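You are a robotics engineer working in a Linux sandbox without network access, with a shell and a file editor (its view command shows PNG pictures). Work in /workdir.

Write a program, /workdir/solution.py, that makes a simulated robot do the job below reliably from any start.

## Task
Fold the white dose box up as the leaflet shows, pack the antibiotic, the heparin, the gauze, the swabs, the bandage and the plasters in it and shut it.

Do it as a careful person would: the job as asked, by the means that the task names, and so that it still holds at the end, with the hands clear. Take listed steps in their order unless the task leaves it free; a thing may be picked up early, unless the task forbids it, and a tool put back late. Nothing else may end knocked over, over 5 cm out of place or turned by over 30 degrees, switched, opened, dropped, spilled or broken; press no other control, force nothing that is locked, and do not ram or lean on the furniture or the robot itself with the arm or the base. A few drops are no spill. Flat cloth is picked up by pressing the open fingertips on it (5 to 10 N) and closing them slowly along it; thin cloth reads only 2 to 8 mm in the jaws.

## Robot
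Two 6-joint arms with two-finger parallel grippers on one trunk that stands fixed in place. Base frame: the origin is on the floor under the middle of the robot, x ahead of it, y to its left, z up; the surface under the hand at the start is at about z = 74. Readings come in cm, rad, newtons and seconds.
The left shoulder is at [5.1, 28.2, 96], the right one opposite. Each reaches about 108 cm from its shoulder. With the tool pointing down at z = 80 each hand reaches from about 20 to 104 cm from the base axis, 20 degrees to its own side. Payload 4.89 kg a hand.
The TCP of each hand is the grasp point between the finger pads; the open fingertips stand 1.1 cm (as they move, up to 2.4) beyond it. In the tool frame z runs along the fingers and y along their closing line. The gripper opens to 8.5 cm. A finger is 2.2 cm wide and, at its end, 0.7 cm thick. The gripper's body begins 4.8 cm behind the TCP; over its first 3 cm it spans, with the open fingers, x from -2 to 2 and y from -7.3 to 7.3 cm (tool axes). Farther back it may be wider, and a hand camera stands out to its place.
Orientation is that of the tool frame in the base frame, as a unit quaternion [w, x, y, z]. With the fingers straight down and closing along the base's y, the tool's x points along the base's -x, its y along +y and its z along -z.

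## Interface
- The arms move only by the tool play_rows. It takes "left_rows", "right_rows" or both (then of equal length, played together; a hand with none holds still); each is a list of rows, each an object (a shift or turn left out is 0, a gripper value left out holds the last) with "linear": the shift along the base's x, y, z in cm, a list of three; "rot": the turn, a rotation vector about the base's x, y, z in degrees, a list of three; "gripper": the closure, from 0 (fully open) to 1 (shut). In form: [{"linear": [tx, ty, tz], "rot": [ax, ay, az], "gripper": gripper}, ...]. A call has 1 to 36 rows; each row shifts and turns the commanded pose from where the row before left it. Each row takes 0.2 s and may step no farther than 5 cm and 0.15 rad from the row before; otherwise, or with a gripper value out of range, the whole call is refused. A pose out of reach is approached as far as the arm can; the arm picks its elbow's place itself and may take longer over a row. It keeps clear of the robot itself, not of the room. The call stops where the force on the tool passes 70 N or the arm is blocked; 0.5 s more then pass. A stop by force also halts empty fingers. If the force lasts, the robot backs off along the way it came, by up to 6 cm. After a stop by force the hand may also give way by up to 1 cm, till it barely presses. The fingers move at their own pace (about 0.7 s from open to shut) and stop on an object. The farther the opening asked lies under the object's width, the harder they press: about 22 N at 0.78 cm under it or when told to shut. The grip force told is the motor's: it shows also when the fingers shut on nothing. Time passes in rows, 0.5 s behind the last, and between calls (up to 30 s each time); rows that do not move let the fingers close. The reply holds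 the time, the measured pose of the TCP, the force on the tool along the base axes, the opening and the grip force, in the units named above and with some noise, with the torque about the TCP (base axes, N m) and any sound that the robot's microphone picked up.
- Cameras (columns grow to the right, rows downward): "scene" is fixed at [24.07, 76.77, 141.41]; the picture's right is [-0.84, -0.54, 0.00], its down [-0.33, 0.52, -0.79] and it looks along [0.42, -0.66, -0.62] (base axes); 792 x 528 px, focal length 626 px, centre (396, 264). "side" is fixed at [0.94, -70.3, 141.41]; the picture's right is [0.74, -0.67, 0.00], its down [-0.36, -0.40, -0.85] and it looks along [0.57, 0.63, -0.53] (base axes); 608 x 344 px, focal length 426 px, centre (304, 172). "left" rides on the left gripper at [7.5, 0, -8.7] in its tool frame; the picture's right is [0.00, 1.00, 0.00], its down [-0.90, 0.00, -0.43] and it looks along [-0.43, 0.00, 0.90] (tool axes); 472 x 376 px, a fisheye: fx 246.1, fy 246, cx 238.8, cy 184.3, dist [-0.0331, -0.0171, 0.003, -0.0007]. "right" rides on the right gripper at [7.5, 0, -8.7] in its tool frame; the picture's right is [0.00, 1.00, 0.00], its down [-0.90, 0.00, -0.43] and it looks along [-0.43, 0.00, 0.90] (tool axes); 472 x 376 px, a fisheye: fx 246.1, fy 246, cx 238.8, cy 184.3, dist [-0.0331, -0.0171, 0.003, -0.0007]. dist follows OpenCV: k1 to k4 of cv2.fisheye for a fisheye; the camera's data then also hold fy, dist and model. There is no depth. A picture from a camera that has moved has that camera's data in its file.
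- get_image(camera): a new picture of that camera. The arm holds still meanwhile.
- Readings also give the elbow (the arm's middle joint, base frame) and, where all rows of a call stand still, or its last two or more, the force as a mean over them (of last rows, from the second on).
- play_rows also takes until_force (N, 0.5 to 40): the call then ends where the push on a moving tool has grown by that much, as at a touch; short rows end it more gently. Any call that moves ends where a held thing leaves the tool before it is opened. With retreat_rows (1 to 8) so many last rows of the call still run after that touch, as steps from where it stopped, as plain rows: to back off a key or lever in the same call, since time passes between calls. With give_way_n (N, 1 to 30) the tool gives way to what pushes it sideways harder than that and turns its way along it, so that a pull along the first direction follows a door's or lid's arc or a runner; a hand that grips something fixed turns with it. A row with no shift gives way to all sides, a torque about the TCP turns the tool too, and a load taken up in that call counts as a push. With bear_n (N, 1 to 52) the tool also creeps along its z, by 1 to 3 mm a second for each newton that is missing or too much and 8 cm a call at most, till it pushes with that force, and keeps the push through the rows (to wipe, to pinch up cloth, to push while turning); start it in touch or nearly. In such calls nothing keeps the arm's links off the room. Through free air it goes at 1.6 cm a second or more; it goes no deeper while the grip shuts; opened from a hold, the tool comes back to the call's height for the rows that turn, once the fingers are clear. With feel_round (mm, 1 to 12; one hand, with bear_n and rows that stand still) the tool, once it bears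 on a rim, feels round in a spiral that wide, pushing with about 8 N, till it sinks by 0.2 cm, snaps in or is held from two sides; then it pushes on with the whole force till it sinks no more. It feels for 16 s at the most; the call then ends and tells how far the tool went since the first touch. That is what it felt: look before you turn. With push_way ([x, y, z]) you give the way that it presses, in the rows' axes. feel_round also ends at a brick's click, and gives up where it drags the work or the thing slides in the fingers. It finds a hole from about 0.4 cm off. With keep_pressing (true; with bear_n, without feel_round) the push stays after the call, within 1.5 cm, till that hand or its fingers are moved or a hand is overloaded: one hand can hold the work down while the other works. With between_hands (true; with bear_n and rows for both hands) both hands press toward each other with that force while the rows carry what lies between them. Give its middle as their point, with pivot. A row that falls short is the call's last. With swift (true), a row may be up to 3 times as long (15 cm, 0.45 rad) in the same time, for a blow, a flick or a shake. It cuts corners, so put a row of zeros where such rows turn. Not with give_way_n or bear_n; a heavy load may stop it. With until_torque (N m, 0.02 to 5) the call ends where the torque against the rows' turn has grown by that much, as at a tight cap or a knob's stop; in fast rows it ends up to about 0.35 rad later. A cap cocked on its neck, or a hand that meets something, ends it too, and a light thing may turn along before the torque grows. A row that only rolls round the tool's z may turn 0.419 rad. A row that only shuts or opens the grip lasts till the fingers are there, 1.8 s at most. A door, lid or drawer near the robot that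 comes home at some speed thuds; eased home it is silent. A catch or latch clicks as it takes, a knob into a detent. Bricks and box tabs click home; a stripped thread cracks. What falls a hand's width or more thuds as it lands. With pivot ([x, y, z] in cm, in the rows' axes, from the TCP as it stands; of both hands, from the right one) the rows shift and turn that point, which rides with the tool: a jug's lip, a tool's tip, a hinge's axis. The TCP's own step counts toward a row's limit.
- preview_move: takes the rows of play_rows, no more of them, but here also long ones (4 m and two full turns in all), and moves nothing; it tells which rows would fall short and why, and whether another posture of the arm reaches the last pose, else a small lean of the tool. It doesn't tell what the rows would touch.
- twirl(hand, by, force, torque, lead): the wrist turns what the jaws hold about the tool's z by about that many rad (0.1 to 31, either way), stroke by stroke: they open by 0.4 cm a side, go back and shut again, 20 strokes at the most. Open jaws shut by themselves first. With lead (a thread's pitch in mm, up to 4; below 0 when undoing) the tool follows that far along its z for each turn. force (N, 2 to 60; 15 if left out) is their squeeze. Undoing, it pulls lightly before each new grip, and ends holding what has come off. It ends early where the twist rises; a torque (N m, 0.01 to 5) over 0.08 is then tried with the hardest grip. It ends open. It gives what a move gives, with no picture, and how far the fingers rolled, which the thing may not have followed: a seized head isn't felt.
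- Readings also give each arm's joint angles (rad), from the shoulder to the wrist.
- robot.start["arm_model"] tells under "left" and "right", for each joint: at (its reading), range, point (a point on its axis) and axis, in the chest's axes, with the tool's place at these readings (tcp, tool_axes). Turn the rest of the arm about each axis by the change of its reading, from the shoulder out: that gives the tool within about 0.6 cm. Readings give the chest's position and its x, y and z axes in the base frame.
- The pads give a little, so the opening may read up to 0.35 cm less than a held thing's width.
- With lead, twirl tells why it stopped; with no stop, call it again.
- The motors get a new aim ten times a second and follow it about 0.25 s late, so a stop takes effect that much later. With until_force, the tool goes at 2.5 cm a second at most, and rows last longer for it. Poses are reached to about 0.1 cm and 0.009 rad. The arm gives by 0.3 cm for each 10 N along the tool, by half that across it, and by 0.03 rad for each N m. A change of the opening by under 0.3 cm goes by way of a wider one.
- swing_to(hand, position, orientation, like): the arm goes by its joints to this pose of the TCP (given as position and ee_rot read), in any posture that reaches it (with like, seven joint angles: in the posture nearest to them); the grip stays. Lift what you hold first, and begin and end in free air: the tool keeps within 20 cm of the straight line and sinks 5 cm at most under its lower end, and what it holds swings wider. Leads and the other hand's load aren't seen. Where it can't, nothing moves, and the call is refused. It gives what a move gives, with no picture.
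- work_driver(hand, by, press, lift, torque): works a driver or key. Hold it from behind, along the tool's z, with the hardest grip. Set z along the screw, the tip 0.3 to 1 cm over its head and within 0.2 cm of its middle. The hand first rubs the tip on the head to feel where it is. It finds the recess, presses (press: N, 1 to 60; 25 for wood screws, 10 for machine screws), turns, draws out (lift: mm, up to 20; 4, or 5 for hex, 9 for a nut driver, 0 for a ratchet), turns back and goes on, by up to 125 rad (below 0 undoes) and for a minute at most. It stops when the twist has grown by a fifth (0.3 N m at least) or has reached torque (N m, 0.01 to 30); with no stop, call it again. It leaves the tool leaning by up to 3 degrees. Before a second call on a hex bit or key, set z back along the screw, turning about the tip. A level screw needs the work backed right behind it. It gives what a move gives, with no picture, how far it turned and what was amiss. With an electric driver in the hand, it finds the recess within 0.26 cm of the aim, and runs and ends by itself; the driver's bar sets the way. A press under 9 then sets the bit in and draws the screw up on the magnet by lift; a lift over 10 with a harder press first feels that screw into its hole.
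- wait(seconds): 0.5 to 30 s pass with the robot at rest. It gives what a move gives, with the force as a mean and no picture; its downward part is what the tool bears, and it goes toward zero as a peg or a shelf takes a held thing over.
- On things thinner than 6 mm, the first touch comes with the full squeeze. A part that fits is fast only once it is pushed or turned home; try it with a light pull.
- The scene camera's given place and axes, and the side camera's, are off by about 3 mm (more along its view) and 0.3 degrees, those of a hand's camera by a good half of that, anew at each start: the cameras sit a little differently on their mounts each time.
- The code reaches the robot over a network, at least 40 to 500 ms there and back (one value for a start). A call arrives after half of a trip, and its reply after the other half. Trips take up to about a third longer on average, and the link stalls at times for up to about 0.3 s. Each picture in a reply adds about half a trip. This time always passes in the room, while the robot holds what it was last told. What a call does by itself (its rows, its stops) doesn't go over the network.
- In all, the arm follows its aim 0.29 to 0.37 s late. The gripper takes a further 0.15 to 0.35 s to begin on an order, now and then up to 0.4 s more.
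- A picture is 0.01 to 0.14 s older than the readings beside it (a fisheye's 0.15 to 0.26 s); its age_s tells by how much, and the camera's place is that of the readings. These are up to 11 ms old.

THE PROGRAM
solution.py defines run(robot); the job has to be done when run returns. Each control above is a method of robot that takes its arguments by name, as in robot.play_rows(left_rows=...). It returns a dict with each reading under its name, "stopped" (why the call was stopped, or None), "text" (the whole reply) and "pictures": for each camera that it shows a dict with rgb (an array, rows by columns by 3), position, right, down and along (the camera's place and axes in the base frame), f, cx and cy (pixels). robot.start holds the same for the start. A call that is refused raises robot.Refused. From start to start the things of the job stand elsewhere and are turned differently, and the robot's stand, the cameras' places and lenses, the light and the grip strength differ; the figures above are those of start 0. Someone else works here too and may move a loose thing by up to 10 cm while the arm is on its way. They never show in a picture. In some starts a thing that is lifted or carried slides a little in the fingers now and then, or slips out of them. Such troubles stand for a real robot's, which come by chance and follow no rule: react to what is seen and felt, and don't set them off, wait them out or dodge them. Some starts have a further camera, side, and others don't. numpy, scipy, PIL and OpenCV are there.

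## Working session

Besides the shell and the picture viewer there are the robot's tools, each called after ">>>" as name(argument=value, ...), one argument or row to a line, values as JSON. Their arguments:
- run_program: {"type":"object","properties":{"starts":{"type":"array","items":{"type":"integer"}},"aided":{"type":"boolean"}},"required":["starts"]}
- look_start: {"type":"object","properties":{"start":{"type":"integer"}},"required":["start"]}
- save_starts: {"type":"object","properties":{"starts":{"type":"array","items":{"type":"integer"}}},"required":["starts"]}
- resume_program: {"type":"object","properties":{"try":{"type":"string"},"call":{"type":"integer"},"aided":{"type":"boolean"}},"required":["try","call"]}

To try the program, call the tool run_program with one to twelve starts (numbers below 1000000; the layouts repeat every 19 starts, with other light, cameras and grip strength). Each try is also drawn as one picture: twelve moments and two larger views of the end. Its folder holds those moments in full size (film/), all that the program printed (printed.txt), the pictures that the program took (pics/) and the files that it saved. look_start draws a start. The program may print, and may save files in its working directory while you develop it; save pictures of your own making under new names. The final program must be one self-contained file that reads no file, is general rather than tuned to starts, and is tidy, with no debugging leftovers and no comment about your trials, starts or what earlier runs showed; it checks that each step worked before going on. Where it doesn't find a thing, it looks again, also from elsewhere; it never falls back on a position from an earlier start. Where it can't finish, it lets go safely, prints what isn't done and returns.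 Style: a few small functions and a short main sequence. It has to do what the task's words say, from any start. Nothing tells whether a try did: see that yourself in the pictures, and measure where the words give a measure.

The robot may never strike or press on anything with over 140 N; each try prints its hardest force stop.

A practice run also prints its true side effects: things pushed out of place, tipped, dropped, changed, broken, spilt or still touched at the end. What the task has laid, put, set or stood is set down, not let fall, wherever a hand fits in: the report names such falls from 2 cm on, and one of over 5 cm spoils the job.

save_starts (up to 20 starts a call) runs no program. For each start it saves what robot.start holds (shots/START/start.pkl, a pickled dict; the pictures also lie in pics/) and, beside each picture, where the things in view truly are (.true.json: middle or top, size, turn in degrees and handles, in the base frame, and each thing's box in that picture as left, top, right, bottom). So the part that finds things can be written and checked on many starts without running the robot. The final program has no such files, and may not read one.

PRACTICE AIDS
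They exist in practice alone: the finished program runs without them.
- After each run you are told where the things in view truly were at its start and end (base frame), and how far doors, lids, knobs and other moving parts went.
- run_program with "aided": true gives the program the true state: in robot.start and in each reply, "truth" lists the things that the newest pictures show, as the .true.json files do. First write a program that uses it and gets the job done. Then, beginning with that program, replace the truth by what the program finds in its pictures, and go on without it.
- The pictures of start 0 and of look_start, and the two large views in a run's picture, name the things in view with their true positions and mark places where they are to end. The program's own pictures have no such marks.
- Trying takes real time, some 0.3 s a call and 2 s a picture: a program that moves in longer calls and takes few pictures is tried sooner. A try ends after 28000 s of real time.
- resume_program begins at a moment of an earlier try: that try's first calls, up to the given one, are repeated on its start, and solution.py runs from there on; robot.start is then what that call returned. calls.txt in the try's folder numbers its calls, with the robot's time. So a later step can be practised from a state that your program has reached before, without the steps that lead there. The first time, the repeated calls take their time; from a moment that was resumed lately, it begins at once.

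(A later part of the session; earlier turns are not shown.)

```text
truly, at the start (base frame, cm): white dose box middle [66.0, 8.2, 74.1], turned -169.0 degrees; antibiotic middle [78.4, 40.9, 75.1], turned 67.0 degrees; white dose box inside top [66.1, 8.1, 74.3], turned -169.0 degrees; heparin middle [85.6, 51.1, 75.0], turned -3.0 degrees; gauze middle [62.3, 40.7, 75.0], turned 143.0 degrees; swabs middle [57.5, -30.9, 75.1], turned -11.0 degrees; bandage middle [86.9, -30.9, 75.2], turned 95.0 degrees; plasters middle [64.1, -43.1, 74.9], turned -99.0 degrees; white dose box inner wall middle [62.5, 26.1, 74.1], turned to -0.0 degrees (shut 90.0, open 0.0); white dose box wall top middle [63.1, 23.3, 74.1], turned to -0.0 degrees (shut 90.0, open 0.0); white dose box left front ear middle [77.2, 22.9, 74.1], turned to -0.0 degrees (shut 90.0, open 0.0); white dose box front wall middle [63.7, 20.3, 74.1], turned to -0.0 degrees (shut 90.0, open 0.0); white dose box right lid wing middle [58.2, -18.2, 74.1], turned to 0.0 degrees (shut 90.0, open 0.0); white dose box left side middle [79.6, 10.9, 74.1], turned to 0.0 degrees (shut 90.0, open 0.0); white dose box right back ear middle [54.8, -6.4, 74.1], turned to 0.0 degrees (shut 90.0, open 0.0); white dose box right front ear middle [50.1, 17.6, 74.1], turned to -0.0 degrees (shut 90.0, open 0.0)
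truly, at the end (base frame, cm): white dose box middle [68.3, 9.1, 74.1], turned -177.0 degrees; antibiotic middle [69.3, 4.4, 75.4], turned 93.0 degrees; white dose box inside top [68.3, 8.9, 74.3], turned -177.0 degrees; heparin middle [68.9, 12.5, 75.3], turned -87.0 degrees; gauze middle [62.5, 12.4, 75.3], turned -177.0 degrees; swabs middle [74.5, 12.8, 75.4], turned 3.0 degrees; bandage middle [74.7, 5.6, 75.5], turned -177.0 degrees; plasters middle [62.8, 5.2, 75.2], turned -177.0 degrees; white dose box wall top middle [67.8, 18.4, 79.5], turned to 77.3 degrees (shut 90.0, open 0.0); white dose box front wall middle [67.8, 18.8, 76.8], turned to 89.6 degrees (shut 90.0, open 0.0); white dose box right front ear middle [59.6, 18.0, 76.8], turned to 89.6 degrees (shut 90.0, open 0.0); white dose box inner wall middle [67.8, 18.1, 77.0], turned to 101.7 degrees (shut 90.0, open 0.0); white dose box lid flap middle [67.8, 17.7, 76.6], turned to 88.1 degrees (shut 90.0, open 0.0); white dose box left front ear middle [75.9, 18.8, 76.7], turned to 89.6 degrees (shut 90.0, open 0.0); white dose box lid middle [68.3, 8.6, 79.1], turned to 92.2 degrees (shut 90.0, open 0.0); white dose box right lid wing middle [57.8, 8.3, 77.0], turned to 96.5 degrees (shut 90.0, open 0.0)
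truly, parts that move: white dose box inner wall turns from 90 (shut) to 0 (open) degrees: -0 at the start, -0 to 124.8 on the way, 101.7 at the end; white dose box wall top turns from 90 (shut) to 0 (open) degrees: -0 at the start, -0 to 80.3 on the way, 77.3 at the end; white dose box left front ear turns from 90 (shut) to 0 (open) degrees: -0 at the start, -23.7 to 160.5 on the way, 89.6 at the end; white dose box front wall turns from 90 (shut) to 0 (open) degrees: -0 at the start, -0.1 to 90.6 on the way, 89.6 at the end; white dose box right lid wing turns from 90 (shut) to 0 (open) degrees: 0 at the start, 0 to 166.6 on the way, 96.5 at the end; white dose box left side turns from 90 (shut) to 0 (open) degrees: 0 at the start, 0 to 144.8 on the way, 91 at the end; white dose box right back ear turns from 90 (shut) to 0 (open) degrees: 0 at the start, -9.7 to 161.6 on the way, 89.6 at the end; white dose box right front ear turns from 90 (shut) to 0 (open) degrees: -0 at the start, -9.8 to 160.7 on the way, 89.6 at the end
The box is folded, packed and shut.

start 5935: the program ran to its end; ended at 978 s after 363 calls; force stops 0; side effects: none; picture: runs/063_start5935/film.png
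truly, at the start (base frame, cm): white dose box middle [63.9, -2.1, 74.1], turned -173.0 degrees; antibiotic middle [50.8, 32.9, 75.1], turned 107.0 degrees; white dose box inside top [63.9, -2.3, 74.3], turned -173.0 degrees; heparin middle [59.4, 24.5, 75.0], turned 173.0 degrees; gauze middle [81.1, 27.9, 75.0], turned -100.0 degrees; swabs middle [62.1, -48.4, 75.1], turned 153.0 degrees; bandage middle [75.7, -55.8, 75.2], turned -174.0 degrees; plasters middle [78.0, -46.4, 74.9], turned 17.0 degrees; white dose box inner wall middle [61.6, 16.0, 74.1], turned to -0.0 degrees (shut 90.0, open 0.0); white dose box wall top middle [62.0, 13.1, 74.1], turned to -0.0 degrees (shut 90.0, open 0.0); white dose box right front ear middle [48.7, 8.2, 74.1], turned to -0.0 degrees (shut 90.0, open 0.0); white dose box front wall middle [62.3, 10.1, 74.1], turned to -0.0 degrees (shut 90.0, open 0.0); white dose box lid flap middle [68.5, -37.3, 74.1], turned to 0.0 degrees (shut 90.0, open 0.0); white dose box right lid wing middle [54.4, -28.1, 74.1], turned to 0.0 degrees (shut 90.0, open 0.0); white dose box lid middle [67.0, -26.1, 74.1], turned to 0.0 degrees (shut 90.0, open 0.0); white dose box right side middle [50.2, -3.9, 74.1], turned to 0.0 degrees (shut 90.0, open 0.0)
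truly, at the end (base frame, cm): white dose box middle [65.3, 0.5, 74.1], turned -178.0 degrees; antibiotic middle [66.5, -4.3, 75.4], turned 92.0 degrees; white dose box inside top [65.3, 0.4, 74.3], turned -178.0 degrees; heparin middle [66.1, 4.1, 75.3], turned 91.0 degrees; gauze middle [59.3, 3.7, 75.3], turned -178.0 degrees; swabs middle [71.6, 4.2, 75.4], turned -178.0 degrees; bandage middle [71.9, -2.9, 75.5], turned -178.0 degrees; plasters middle [59.7, -3.5, 75.2], turned 2.0 degrees; white dose box wall top middle [64.9, 9.9, 79.5], turned to 81.3 degrees (shut 90.0, open 0.0); white dose box front wall middle [64.9, 10.2, 76.8], turned to 89.5 degrees (shut 90.0, open 0.0); white dose box right front ear middle [56.7, 9.6, 76.8], turned to 89.6 degrees (shut 90.0, open 0.0); white dose box inner wall middle [64.9, 9.5, 76.9], turned to 97.8 degrees (shut 90.0, open 0.0); white dose box lid flap middle [65.0, 9.0, 76.6], turned to 85.6 degrees (shut 90.0, open 0.0); white dose box left front ear middle [73.1, 10.2, 76.8], turned to 89.6 degrees (shut 90.0, open 0.0); white dose box lid middle [65.3, -0.2, 79.1], turned to 94.3 degrees (shut 90.0, open 0.0); white dose box right side middle [54.1, 0.1, 76.8], turned to 89.6 degrees (shut 90.0, open 0.0)
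truly, parts that move: white dose box inner wall turns from 90 (shut) to 0 (open) degrees: -0 at the start, -0 to 123.7 on the way, 97.8 at the end; white dose box wall top turns from 90 (shut) to 0 (open) degrees: -0 at the start, -0 to 84.6 on the way, 81.3 at the end; white dose box right front ear turns from 90 (shut) to 0 (open) degrees: -0 at the start, -10.1 to 162.3 on the way, 89.6 at the end; white dose box front wall turns from 90 (shut) to 0 (open) degrees: -0 at the start, -0.1 to 90.6 on the way, 89.5 at the end; white dose box lid flap turns from 90 (shut) to 0 (open) degrees: 0 at the start, 0 to 136.7 on the way, 85.6 at the end; white dose box right lid wing turns from 90 (shut) to 0 (open) degrees: 0 at the start, 0 to 164 on the way, 94.9 at the end; white dose box lid turns from 90 (shut) to 0 (open) degrees: 0 at the start, -2.8 to 94.3 on the way, 94.3 at the end; white dose box right side turns from 90 (shut) to 0 (open) degrees: 0 at the start, 0 to 139.5 on the way, 89.6 at the end
The box is folded, packed and shut.

start 6240: the program ran to its end; ended at 936 s after 407 calls; force stops 0; side effects: none; picture: runs/063_start6240/film.png
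truly, at the start (base frame, cm): white dose box middle [65.5, 6.3, 74.1], turned 163.0 degrees; antibiotic middle [71.4, 44.8, 75.1], turned 164.0 degrees; white dose box inside top [65.5, 6.1, 74.3], turned 163.0 degrees; heparin middle [57.3, 38.1, 75.0], turned -111.0 degrees; gauze middle [85.4, 32.4, 75.0], turned 30.0 degrees; swabs middle [74.7, -35.4, 75.1], turned -111.0 degrees; bandage middle [72.0, -51.8, 75.2], turned -30.0 degrees; plasters middle [95.5, -40.9, 74.9], turned -61.0 degrees; white dose box right front ear middle [56.0, 22.1, 74.1], turned to -0.0 degrees (shut 90.0, open 0.0); white dose box inner wall middle [71.0, 23.7, 74.1], turned to -0.0 degrees (shut 90.0, open 0.0); white dose box wall top middle [70.1, 20.9, 74.1], turned to -0.0 degrees (shut 90.0, open 0.0); white dose box front wall middle [69.2, 18.1, 74.1], turned to -0.0 degrees (shut 90.0, open 0.0); white dose box right side middle [52.4, 10.4, 74.1], turned to 0.0 degrees (shut 90.0, open 0.0); white dose box left lid wing middle [70.4, -20.9, 74.1], turned to 0.0 degrees (shut 90.0, open 0.0); white dose box lid flap middle [54.9, -27.6, 74.1], turned to 0.0 degrees (shut 90.0, open 0.0); white dose box lid middle [58.3, -16.7, 74.1], turned to 0.0 degrees (shut 90.0, open 0.0)
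truly, at the end (base frame, cm): white dose box middle [66.3, 9.5, 74.1], turned 178.0 degrees; antibiotic middle [67.1, 4.5, 75.4], turned 88.0 degrees; white dose box inside top [66.3, 9.3, 74.3], turned 178.0 degrees; heparin middle [67.2, 12.8, 75.3], turned -92.0 degrees; gauze middle [60.7, 13.0, 75.3], turned -2.0 degrees; swabs middle [72.9, 12.6, 75.4], turned 178.0 degrees; bandage middle [72.6, 5.6, 75.5], turned -2.0 degrees; plasters middle [60.5, 6.1, 75.2], turned -2.0 degrees; white dose box wall top middle [66.6, 18.8, 79.5], turned to 77.6 degrees (shut 90.0, open 0.0); white dose box front wall middle [66.6, 19.1, 76.8], turned to 89.6 degrees (shut 90.0, open 0.0); white dose box right front ear middle [58.4, 19.1, 76.8], turned to 89.6 degrees (shut 90.0, open 0.0); white dose box inner wall middle [66.6, 18.4, 77.0], turned to 101.4 degrees (shut 90.0, open 0.0); white dose box lid flap middle [66.6, 18.0, 76.6], turned to 86.9 degrees (shut 90.0, open 0.0); white dose box left front ear middle [74.8, 18.5, 76.8], turned to 89.6 degrees (shut 90.0, open 0.0); white dose box lid middle [66.3, 8.9, 79.1], turned to 93.1 degrees (shut 90.0, open 0.0); white dose box right side middle [55.1, 9.8, 76.8], turned to 89.5 degrees (shut 90.0, open 0.0)
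truly, parts that move: white dose box right front ear turns from 90 (shut) to 0 (open) degrees: -0 at the start, -9.9 to 161.9 on the way, 89.6 at the end; white dose box inner wall turns from 90 (shut) to 0 (open) degrees: -0 at the start, -0 to 123.3 on the way, 101.4 at the end; white dose box wall top turns from 90 (shut) to 0 (open) degrees: -0 at the start, -0 to 80.7 on the way, 77.6 at the end; white dose box front wall turns from 90 (shut) to 0 (open) degrees: -0 at the start, -0 to 90.6 on the way, 89.6 at the end; white dose box right side turns from 90 (shut) to 0 (open) degrees: 0 at the start, 0 to 139.4 on the way, 89.5 at the end; white dose box left lid wing turns from 90 (shut) to 0 (open) degrees: 0 at the start, 0 to 172 on the way, 99.2 at the end; white dose box lid flap turns from 90 (shut) to 0 (open) degrees: 0 at the start, 0 to 135.9 on the way, 86.9 at the end; white dose box lid turns from 90 (shut) to 0 (open) degrees: 0 at the start, -2.8 to 93.1 on the way, 93.1 at the end
The box is folded, packed and shut.

start 6545: the program ran to its end; ended at 1089 s after 427 calls; force stops 0; side effects: none; picture: runs/063_start6545/film.png
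truly, at the start (base frame, cm): white dose box middle [74.4, 13.1, 74.2], turned -163.0 degrees; antibiotic middle [69.6, 55.2, 75.1], turned -99.0 degrees; white dose box inside top [74.5, 12.9, 74.3], turned -163.0 degrees; heparin middle [75.4, 42.0, 75.0], turned -105.0 degrees; gauze middle [101.8, 35.0, 75.0], turned 80.0 degrees; swabs middle [65.2, -25.2, 75.1], turned -43.0 degrees; bandage middle [61.0, -39.9, 75.2], turned 117.0 degrees; plasters middle [80.3, -35.6, 74.9], turned 40.0 degrees; white dose box right lid wing middle [69.5, -14.1, 74.1], turned to 0.0 degrees (shut 90.0, open 0.0); white dose box inner wall middle [69.0, 30.5, 74.1], turned to 0.0 degrees (shut 90.0, open 0.0); white dose box wall top middle [69.9, 27.7, 74.1], turned to 0.0 degrees (shut 90.0, open 0.0); white dose box lid middle [81.6, -9.9, 74.1], turned to 0.0 degrees (shut 90.0, open 0.0); white dose box right back ear middle [64.9, -2.7, 74.2], turned to 0.0 degrees (shut 90.0, open 0.0); white dose box front wall middle [70.8, 24.9, 74.2], turned to 0.0 degrees (shut 90.0, open 0.0); white dose box lid flap middle [84.9, -20.8, 74.1], turned to 0.0 degrees (shut 90.0, open 0.0); white dose box right front ear middle [57.6, 20.7, 74.2], turned to 0.0 degrees (shut 90.0, open 0.0)
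truly, at the end (base frame, cm): white dose box middle [69.4, 9.2, 74.1], turned -178.0 degrees; antibiotic middle [70.7, 4.6, 75.4], turned -88.0 degrees; white dose box inside top [69.4, 9.1, 74.3], turned -178.0 degrees; heparin middle [70.4, 12.8, 75.3], turned -88.0 degrees; gauze middle [63.8, 12.3, 75.3], turned 2.0 degrees; swabs middle [75.8, 13.0, 75.4], turned 3.0 degrees; bandage middle [76.3, 5.9, 75.5], turned -178.0 degrees; plasters middle [64.1, 5.5, 75.2], turned 3.0 degrees; white dose box wall top middle [69.0, 18.6, 79.5], turned to 78.9 degrees (shut 90.0, open 0.0); white dose box front wall middle [69.0, 18.9, 76.8], turned to 89.6 degrees (shut 90.0, open 0.0); white dose box right front ear middle [60.8, 18.2, 76.8], turned to 89.6 degrees (shut 90.0, open 0.0); white dose box inner wall middle [69.0, 18.2, 77.0], turned to 100.2 degrees (shut 90.0, open 0.0); white dose box lid flap middle [69.0, 17.8, 76.6], turned to 87.7 degrees (shut 90.0, open 0.0); white dose box left front ear middle [77.2, 18.9, 76.8], turned to 89.6 degrees (shut 90.0, open 0.0); white dose box lid middle [69.4, 8.7, 79.1], turned to 92.5 degrees (shut 90.0, open 0.0); white dose box right lid wing middle [58.9, 8.5, 77.0], turned to 96.2 degrees (shut 90.0, open 0.0)
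truly, parts that move: white dose box right lid wing turns from 90 (shut) to 0 (open) degrees: 0 at the start, 0 to 166.3 on the way, 96.2 at the end; white dose box inner wall turns from 90 (shut) to 0 (open) degrees: 0 at the start, 0 to 123.3 on the way, 100.2 at the end; white dose box wall top turns from 90 (shut) to 0 (open) degrees: 0 at the start, 0 to 81.4 on the way, 78.9 at the end; white dose box lid turns from 90 (shut) to 0 (open) degrees: 0 at the start, -2.8 to 92.5 on the way, 92.5 at the end; white dose box right back ear turns from 90 (shut) to 0 (open) degrees: 0 at the start, -11.3 to 160.8 on the way, 89.6 at the end; white dose box front wall turns from 90 (shut) to 0 (open) degrees: 0 at the start, -0.1 to 90.6 on the way, 89.6 at the end; white dose box lid flap turns from 90 (shut) to 0 (open) degrees: 0 at the start, 0 to 134.4 on the way, 87.7 at the end; white dose box right front ear turns from 90 (shut) to 0 (open) degrees: 0 at the start, -11.4 to 163.4 on the way, 89.6 at the end
The box is folded, packed and shut.

start 6850: the program ran to its end; ended at 857 s after 358 calls; force stops 0; side effects: none; picture: runs/063_start6850/film.png
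truly, at the start (base frame, cm): white dose box middle [75.5, 11.0, 74.1], turned -172.0 degrees; antibiotic middle [87.6, 37.6, 75.1], turned -130.0 degrees; white dose box inside top [75.5, 10.8, 74.3], turned -172.0 degrees; heparin middle [65.7, 42.4, 75.0], turned 109.0 degrees; gauze middle [89.8, 50.6, 75.0], turned -83.0 degrees; swabs middle [73.3, -41.8, 75.1], turned 171.0 degrees; bandage middle [89.1, -50.2, 75.2], turned -159.0 degrees; plasters middle [93.3, -35.6, 74.9], turned -121.0 degrees; white dose box right front ear middle [60.1, 21.1, 74.1], turned to -0.0 degrees (shut 90.0, open 0.0); white dose box wall top middle [73.3, 26.1, 74.1], turned to -0.0 degrees (shut 90.0, open 0.0); white dose box inner wall middle [72.9, 29.0, 74.1], turned to -0.0 degrees (shut 90.0, open 0.0); white dose box right lid wing middle [66.3, -15.1, 74.1], turned to 0.0 degrees (shut 90.0, open 0.0); white dose box front wall middle [73.7, 23.2, 74.1], turned to -0.0 degrees (shut 90.0, open 0.0); white dose box right back ear middle [63.6, -3.1, 74.1], turned to 0.0 degrees (shut 90.0, open 0.0); white dose box right side middle [61.8, 9.0, 74.1], turned to 0.0 degrees (shut 90.0, open 0.0); white dose box lid middle [78.9, -12.9, 74.1], turned to 0.0 degrees (shut 90.0, open 0.0)
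truly, at the end (base frame, cm): white dose box middle [71.4, 7.5, 74.1], turned -178.0 degrees; antibiotic middle [72.6, 2.7, 75.4], turned -88.0 degrees; white dose box inside top [71.4, 7.4, 74.3], turned -178.0 degrees; heparin middle [72.2, 10.9, 75.3], turned 92.0 degrees; gauze middle [65.7, 10.8, 75.3], turned 2.0 degrees; swabs middle [77.9, 11.1, 75.4], turned -179.0 degrees; bandage middle [77.9, 4.0, 75.5], turned -178.0 degrees; plasters middle [65.8, 3.6, 75.2], turned -178.0 degrees; white dose box wall top middle [71.0, 16.9, 79.5], turned to 80.1 degrees (shut 90.0, open 0.0); white dose box front wall middle [71.0, 17.2, 76.8], turned to 89.6 degrees (shut 90.0, open 0.0); white dose box right front ear middle [62.8, 16.5, 76.8], turned to 89.6 degrees (shut 90.0, open 0.0); white dose box inner wall middle [71.0, 16.5, 77.0], turned to 99.0 degrees (shut 90.0, open 0.0); white dose box lid flap middle [71.0, 16.1, 76.6], turned to 88.2 degrees (shut 90.0, open 0.0); white dose box left front ear middle [79.2, 17.2, 76.8], turned to 89.6 degrees (shut 90.0, open 0.0); white dose box lid middle [71.4, 7.0, 79.1], turned to 92.0 degrees (shut 90.0, open 0.0); white dose box right lid wing middle [60.9, 6.9, 77.0], turned to 96.3 degrees (shut 90.0, open 0.0)
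truly, parts that move: white dose box right front ear turns from 90 (shut) to 0 (open) degrees: -0 at the start, -10.3 to 162 on the way, 89.6 at the end; white dose box wall top turns from 90 (shut) to 0 (open) degrees: -0 at the start, -0.1 to 82.4 on the way, 80.1 at the end; white dose box inner wall turns from 90 (shut) to 0 (open) degrees: -0 at the start, -0 to 123.3 on the way, 99 at the end; white dose box right lid wing turns from 90 (shut) to 0 (open) degrees: 0 at the start, 0 to 167.8 on the way, 96.3 at the end; white dose box front wall turns from 90 (shut) to 0 (open) degrees: -0 at the start, -0 to 90.6 on the way, 89.6 at the end; white dose box right back ear turns from 90 (shut) to 0 (open) degrees: 0 at the start, -10.2 to 163.5 on the way, 89.6 at the end; white dose box right side turns from 90 (shut) to 0 (open) degrees: 0 at the start, -0.5 to 139.6 on the way, 89.5 at the end; white dose box lid turns from 90 (shut) to 0 (open) degrees: 0 at the start, -2.7 to 92 on the way, 92 at the end
The box is folded, packed and shut.

start 7155: the program ran to its end; ended at 900 s after 389 calls; force stops 0; side effects: none; picture: runs/063_start7155/film.png
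truly, at the start (base frame, cm): white dose box middle [73.7, 0.1, 74.1], turned 170.0 degrees; antibiotic middle [69.1, 44.3, 75.1], turned 64.0 degrees; white dose box inside top [73.6, 0.0, 74.3], turned 170.0 degrees; heparin middle [81.4, 25.5, 75.0], turned -5.0 degrees; gauze middle [96.8, 44.0, 75.0], turned -135.0 degrees; swabs middle [79.3, -47.4, 75.1], turned 12.0 degrees; bandage middle [61.1, -44.1, 75.2], turned 172.0 degrees; plasters middle [91.0, -45.4, 74.9], turned 170.0 degrees; white dose box right front ear middle [62.3, 14.7, 74.1], turned to -0.0 degrees (shut 90.0, open 0.0); white dose box inner wall middle [76.9, 18.1, 74.1], turned to -0.0 degrees (shut 90.0, open 0.0); white dose box wall top middle [76.4, 15.2, 74.1], turned to -0.0 degrees (shut 90.0, open 0.0); white dose box front wall middle [75.9, 12.3, 74.1], turned to -0.0 degrees (shut 90.0, open 0.0); white dose box right side middle [60.1, 2.6, 74.1], turned to 0.0 degrees (shut 90.0, open 0.0); white dose box right lid wing middle [56.7, -21.7, 74.1], turned to 0.0 degrees (shut 90.0, open 0.0); white dose box right back ear middle [57.9, -9.5, 74.1], turned to 0.0 degrees (shut 90.0, open 0.0); white dose box lid middle [69.4, -23.6, 74.1], turned to 0.0 degrees (shut 90.0, open 0.0)
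truly, at the end (base frame, cm): white dose box middle [70.8, 4.7, 74.1], turned 180.0 degrees; antibiotic middle [71.5, -0.3, 75.4], turned 90.0 degrees; white dose box inside top [70.8, 4.5, 74.3], turned 180.0 degrees; heparin middle [71.6, 8.1, 75.3], turned -90.0 degrees; gauze middle [64.8, 8.0, 75.3], turned 180.0 degrees; swabs middle [77.1, 8.0, 75.4], turned 0.0 degrees; bandage middle [77.3, 1.1, 75.5], turned -180.0 degrees; plasters middle [65.0, 1.0, 75.2], turned 179.0 degrees; white dose box wall top middle [70.8, 14.0, 79.5], turned to 78.5 degrees (shut 90.0, open 0.0); white dose box lid flap middle [70.8, 13.3, 78.1], turned to 91.5 degrees (shut 90.0, open 0.0); white dose box front wall middle [70.8, 14.3, 76.8], turned to 89.6 degrees (shut 90.0, open 0.0); white dose box right front ear middle [62.5, 14.0, 76.9], turned to 89.6 degrees (shut 90.0, open 0.0); white dose box inner wall middle [70.8, 13.6, 77.0], turned to 100.6 degrees (shut 90.0, open 0.0); white dose box left front ear middle [79.0, 14.0, 76.7], turned to 89.6 degrees (shut 90.0, open 0.0); white dose box lid middle [70.8, 4.1, 79.9], turned to 88.1 degrees (shut 90.0, open 0.0); white dose box right lid wing middle [60.3, 4.6, 77.8], turned to 97.1 degrees (shut 90.0, open 0.0)
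truly, parts that move: white dose box right front ear turns from 90 (shut) to 0 (open) degrees: -0 at the start, -10.5 to 162.2 on the way, 89.6 at the end; white dose box inner wall turns from 90 (shut) to 0 (open) degrees: -0 at the start, -0 to 124.3 on the way, 100.6 at the end; white dose box wall top turns from 90 (shut) to 0 (open) degrees: -0 at the start, -0 to 81.1 on the way, 78.5 at the end; white dose box front wall turns from 90 (shut) to 0 (open) degrees: -0 at the start, -0.1 to 90.6 on the way, 89.6 at the end; white dose box right side turns from 90 (shut) to 0 (open) degrees: 0 at the start, 0 to 139.7 on the way, 89 at the end; white dose box right lid wing turns from 90 (shut) to 0 (open) degrees: 0 at the start, 0 to 169 on the way, 97.1 at the end; white dose box right back ear turns from 90 (shut) to 0 (open) degrees: 0 at the start, -10.5 to 162.6 on the way, 89.6 at the end; white dose box lid turns from 90 (shut) to 0 (open) degrees: 0 at the start, -2.7 to 88.1 on the way, 88.1 at the end
The box is folded, packed and shut.
```

```bash
cd /workdir && ls runs/063_start7155 runs/063_start7155/film && tail -25 runs/063_start7155/calls.txt | cut -c1-220
```

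```text
runs/063_start7155:
calls.txt
film
film.png
pics
printed.txt
solution.py

runs/063_start7155/film:
00_0s.png
01_41s.png
02_64s.png
03_103s.png
04_152s.png
05_199s.png
06_285s.png
07_358s.png
08_502s.png
09_692s.png
10_771s.png
11_900s.png
365 822.8 s play_rows
366 824.3 s play_rows
367 825.5 s play_rows
368 826.7 s play_rows
369 834.7 s play_rows
370 835.9 s play_rows
371 837.9 s play_rows
372 839.1 s play_rows
373 840.3 s play_rows
374 841.5 s play_rows
375 842.7 s play_rows
376 843.9 s play_rows
377 845.1 s play_rows
378 846.3 s play_rows
379 848.1 s play_rows
380 851.3 s play_rows
381 852.6 s play_rows
382 855.4 s play_rows
383 881.0 s wait
384 882.4 s play_rows
385 893.0 s wait
386 895.5 s play_rows
387 895.6 s get_image
388 897.2 s play_rows
389 899.8 s play_rows
```

View /workdir/runs/063_start7155/film.png

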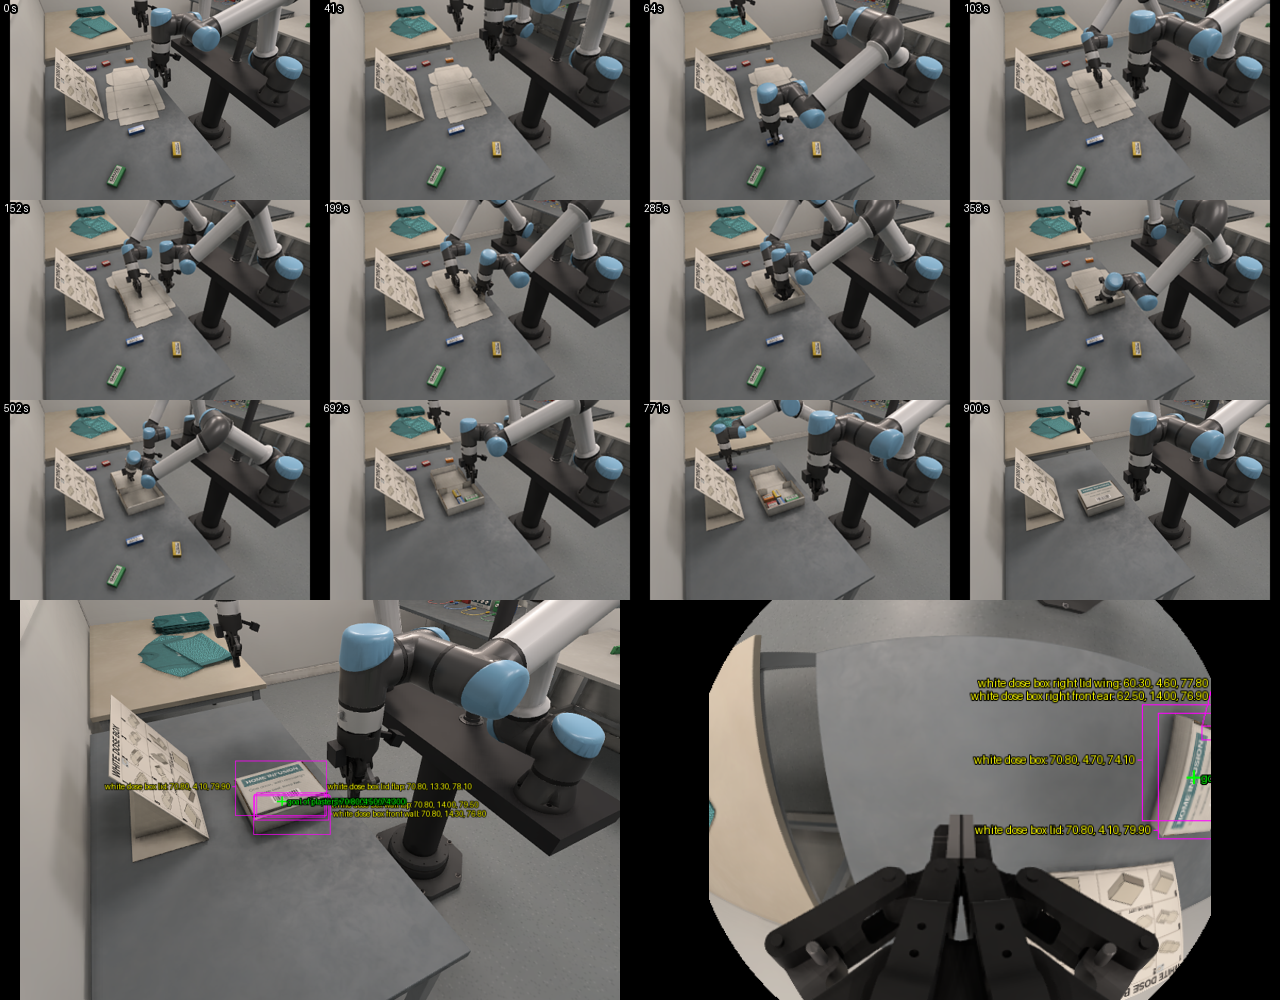

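```bash
cd /workdir && python3 - <<'E'
from PIL import Image
import glob
ims=[]
for s in (7155,5325,6850):
    f=sorted(glob.glob(f'runs/063_start{s}/film/*.png'))[-1]
    im=Image.open(f); print(f,im.size)
    ims.append(im)
W=sum(i.size[0] for i in ims)
out=Image.new('RGB',(1500,500))
for k,im in enumerate(ims):
    w,h=im.size
    c=im.crop((int(w*.33),int(h*.3),int(w*.33)+int(h*.42),int(h*.72))).resize((500,500),Image.LANCZOS)
    out.paste(c,(k*500,0))
out.save('/tmp/lids.png')
E
ls runs/063_start7155/pics | tail -4; for s in 7155 5325 6850; do echo $s; tail -32 runs/063_start$s/calls.txt | awk '{printf "%s:%s ", $2,substr($4,1,4)}'; echo; done
```

```text
runs/063_start7155/film/11_900s.png (640, 400)
runs/063_start5325/film/11_871s.png (640, 400)
runs/063_start6850/film/11_857s.png (640, 400)
408_left.json
408_left.png
439_right.json
439_right.png
7155
799.5:get_ 803.8:play 806.2:play 809.4:play 811.4:play 813.2:play 818.4:play 822.8:play 824.3:play 825.5:play 826.7:play 834.7:play 835.9:play 837.9:play 839.1:play 840.3:play 841.5:play 842.7:play 843.9:play 845.1:play 846.3:play 848.1:play 851.3:play 852.6:play 855.4:play 881.0:wait 882.4:play 893.0:wait 895.5:play 895.6:get_ 897.2:play 899.8:play 
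5325
771.7:get_ 775.9:play 778.2:play 781.4:play 783.3:play 785.0:play 790.1:play 794.5:play 795.8:play 796.9:play 798.1:play 806.0:play 807.1:play 809.0:play 810.2:play 811.3:play 812.5:play 813.7:play 814.8:play 815.9:play 817.0:play 818.8:play 821.9:play 824.2:play 826.9:play 852.5:wait 853.8:play 864.3:wait 866.5:play 866.5:get_ 868.0:play 870.7:play 
6850
756.3:get_ 760.6:play 763.0:play 766.1:play 768.1:play 769.9:play 775.0:play 779.4:play 780.8:play 782.1:play 783.2:play 791.2:play 792.4:play 794.4:play 795.5:play 796.7:play 797.9:play 799.1:play 800.2:play 801.4:play 802.6:play 804.3:play 807.5:play 810.0:play 812.7:play 838.4:wait 839.7:play 850.4:wait 852.5:play 852.6:get_ 854.2:play 857.0:play 
```

View /tmp/lids.png

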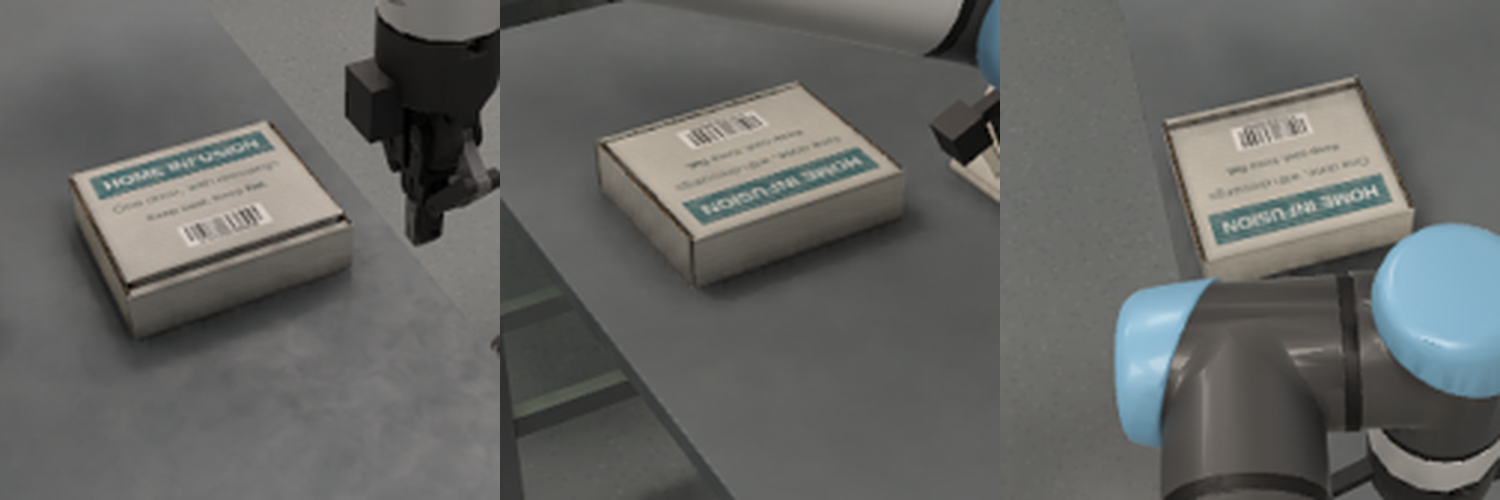

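```bash
cd /workdir && cp solution.py final_063.py && cp -r src src_063 && cat src/z_dev.py && cat build.sh && for r in runs/062_start*; do echo $r; grep -A7 "until_force.*5" $r/log.txt | tail -8 | cut -c1-200; done 2>/dev/null | head -30
```

```text
# ======================= DEV HOOKS (not in the final program)
import sys, time, pickle, traceback, linecache
np.set_printoptions(precision=2, suppress=True, linewidth=250)
_LOG = open('log.txt', 'w')
def log(*a): print(*a, file=_LOG, flush=True)
_SKIP = {'call', 'move', 'move_hands', '_hands', 'bear', 'hold_down', 'rise', 'wait', 'look', 'view', '_call', '_view', '_tag', '<listcomp>', '<dictcomp>', '<lambda>', '_fit', '_locate', 'table_shows', 'has_left', 'look_in_box'}
def _tag():
    f = sys._getframe(1); last = ''
    while f.f_code.co_name in _SKIP:
        if f.f_code.co_name in ('bear', 'hold_down', 'rise', 'wait', 'look'): last = '.' + f.f_code.co_name
        f = f.f_back
    return f'{f.f_code.co_name}:{f.f_lineno}{last}'
_S = {'truth': {}, 'n': 0, 'bot': None, 'new': {}}
def _note(r):
    T = {t['name'].replace('white dose box', '').strip(): t for t in (r.get('truth') or [])}
    _S['truth'].update(T); _S['new'] = T
def _true_frame():
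    T = _S['new']
    if '' not in T: return None
    b = T['']; F = Frame(b['centre'][0], b['centre'][1], b['yaw'] % 360 - 180); num = 0; den = 30.
    for k, m in (('inner wall', 0), ('wall top', 0), ('lid flap', 0), ('lid', 0), ('front wall', 0), ('back wall', 0), ('left side', 1), ('right side', 1)):
        if k in T:
            q = F.to_local(T[k]['pivot'])
            if m == 0: num += -q[0] * q[1]; den += q[1] ** 2
            else: num += q[0] * q[1]; den += q[0] ** 2
    return Frame(F.x, F.y, F.yaw + np.clip(np.degrees(num / den), -.5, .5))
def _angles():
    return ' '.join(f"{''.join(w[0] for w in k.split()) if ' ' in k else k}{t['now']:.0f}" for k, t in _S['new'].items() if 'now' in t and abs(t['now']) > 1)
def _err(F):
    T = _true_frame()
    return '' if T is None else 'err(%.2f %.2f %.1f)' % (*T.to_local(F.origin)[:2], F.yaw - T.yaw)
_call0, _view0, _fit0, _locate0, _pack0 = Bot.call, Bot.view, find_frame, locate, pack_in
def _call(s, control, **a):
    _call0(s, control, **a); L = s.state; _note(L); _S['n'] += 1
    hs = [h for h in HANDS if h + '_rows' in a] or list(HANDS)
    extra = [l for l in L['text'].split('\n') if not l.startswith(('t:', 'stops so', 'left_', 'right_', 'chest', 'left joints', 'right joints', 'taken'))]
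    extra = ' '.join(extra).replace('the force on the tool changed by as much as was asked; the commanded pose now lies on the row', 'F').replace("'s line, as far along as the tool got", '')[:170]
    f1 = lambda v: '(' + ' '.join('%.1f' % x for x in v) + ')'
    f2 = lambda v: '(' + ' '.join('%.2f' % x for x in v) + ')'
    log(f"#{_S['n']} {L['t']} {_tag()}{a.get('bear_n', '')}", ' '.join(f"{h[0]}{f2(s.tip(h))} F{f1(s.force(h))} o{L[h + '_opening']:.2f}" + (' g%.0f' % L[h + '_grasp_force'] if L[h + '_opening'] > 1 and L[h + '_grasp_force'] > 1 else '') for h in hs), '|', _err(s.box), _angles(), '!! ' + extra if extra.strip() else '')
def _view(s, hand):
    r = s.robot.get_image(camera=hand); _S['n'] += 1; _note(r)
    v = View(hand, r['pictures'][hand], s.gains.get(hand), s.mounts[hand]); s.gains[hand] = v.gains
    T = _true_frame()
    pickle.dump(dict(hand=hand, pic=r['pictures'][hand], gains=v.gains, mount=s.mounts[hand], box=(s.box.x, s.box.y, s.box.yaw), true=T and (T.x, T.y, T.yaw), truth=_S['new'], tag=_tag(), caller=[f.name for f in traceback.extract_stack()[-6:-1]],
                     packs={k: (p.x, p.y, p.yaw) for k, p in s.packs.items()}), open(f"view_{_S['n']:04d}.pkl", 'wb'))
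    return v
def _fit(views, frame, marks):
    F, q = _fit0(views, frame, marks)
    log(f"   fit #{_S['n']} {_tag()} ({F.x:.1f} {F.y:.1f} {F.yaw:.1f}) q{q:.2f} {_err(F)} {_angles()}")
    T = _true_frame()
    if DEV.get('truth') and T and marks is not FLAT_MARKS and (q < 0.45 or np.abs(T.to_local(F.origin)).max() > 0.3 or abs(F.yaw - T.yaw) > 1):
        log('   TRUTH USED'); return T, 1.0
    return F, q
def _pack(views, grid, name, slack):
    p = _pack0(views, grid, name, slack); t = _S['truth'].get(name)
    if grid.cell < 0.2 or not p:
        log(f"   pack #{_S['n']} {name}", p and '(%.1f %.1f %.0f)' % (p.x, p.y, p.yaw), p and t and 'err(%.2f %.2f %.0f)' % (p.x - t['centre'][0], p.y - t['centre'][1], wrap(p.yaw - t['yaw'])))
    return p
_shows0 = table_shows
def table_shows(view, frame, points):
    r = _shows0(view, frame, points)
    log(f"   shows #{_S['n']} {_tag()} {r} {_angles()}")
    return r
Bot.call, Bot.view, find_frame, pack_in = _call, _view, _fit, _pack
_hands0, _rng = Bot.move_hands, np.random.default_rng()
def _hands(s, poses, grip=None, step=4.0, frame=None, **o):
    f = sys._getframe(2)
    if f.f_code.co_name == 'carry' and DEV.get('slip') and s.folded and f.f_locals['name'] in DEV['slip']:
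        hand = f.f_locals['hand']; name = f.f_locals['name']; at = DEV['slip'].pop(name)
        at = _rng.uniform(*at) if isinstance(at, tuple) else at
        path = s.path(hand, poses[hand], step, frame); vs = np.array([s.box.to_local(p)[1] for p, _ in path]) * HANDS[hand]
        k = int(np.argmax(vs <= at * HANDS[hand])) if (vs <= at * HANDS[hand]).any() else len(path) - 1
        (p0, r0), (p1, r1) = path[k - 1], path[k]; w = np.clip((vs[k - 1] - at * HANDS[hand]) / (vs[k - 1] - vs[k] + 1e-9), 0, 1)
        path = path[:k] + [(p0 + (p1 - p0) * w, r1)]
        for first in range(0, len(path), 36): s.call('play_rows', **{hand + '_rows': [s.row(hand, *q, None) for q in path[first:first + 36]]})
        if s.state['stopped']: s.sync(hand); DEV['slip'][name] = at; log('   NATURAL SLIP'); return True
        s.call('play_rows', **{hand + '_rows': [s.row(hand, *path[-1], closure(s.opening(hand) + 0.9))] * 3}); s.sync(hand)
        s.wait(1); s.view(hand); t = _S['new'].get(name)
        log(f'   INJECTED {name} at v={at:.1f} ->', t and (s.box.to_local(t['centre']).round(1), 'yaw', round(wrap(t['yaw'] - s.box.yaw)), 'tilt', t.get('tilt')))
        return True
    return _hands0(s, poses, grip, step, frame, **o)
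Bot.move_hands = _hands
_run0 = run
def run(robot):
    _note(robot.start)
    first, last = DEV.get('first', 0), DEV.get('last', 99)
    def wrapped(what, step):
        def go(bot):
            _S['bot'] = bot
            if first and not bot.packs:
                bot.box = _true_frame() or Frame(*DEV['box'])
                bot.packs = {k: Frame(*t['centre'][:2], wrap(t['yaw'])) for k, t in _S['truth'].items() if k in PACKS}
                bot.packs = {k: bot.packs.get(k) or Frame(75, 42 if i < 3 else -42) for i, k in enumerate(PACKS)}
                bot.leaflet = ROOM.x > 118; bot.table = ROOM.fill([p.origin for p in bot.packs.values()] + [bot.box.origin])
                bot.folded = first >= 8
                DEV.get('setup', lambda b: None)(bot)
            log('==', what, '#%d' % _S['n'], {h: m.round(3).tolist() for h, m in bot.mounts.items()} if 'sides' in what else '')
            try: step(bot)
            except Failed as e: log('FAILED', e); raise
            except Exception: log('CRASH', traceback.format_exc()); raise
        return what, go
    STEPS[:] = [wrapped(*s) for s in STEPS[first:last]]
    _run0(robot)
    log('END', {k: (t['centre'], t.get('tilt')) for k, t in _S['truth'].items() if k in PACKS}, ' '.join(f"{k}:{t['now']:.0f}" for k, t in _S['truth'].items() if 'now' in t))
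#!/bin/bash
# build.sh final | build.sh "<python that sets DEV>"
cd /workdir
cat src/a_head.py src/b_see.py src/c_bot.py src/d_room.py src/e_fold.py src/f_pack.py > prog.py
if [ "$1" = final ]; then cp prog.py solution.py; else cat prog.py src/z_dev.py > solution.py; echo "$1" >> solution.py; fi
python3 -m py_compile solution.py && wc -l prog.py
runs/062_start1212
runs/062_start2014
runs/062_start202
runs/062_start2053
runs/062_start2098
runs/062_start2135
runs/062_start2174
runs/062_start2212
runs/062_start2250
runs/062_start2293
runs/062_start2331
runs/062_start707
```

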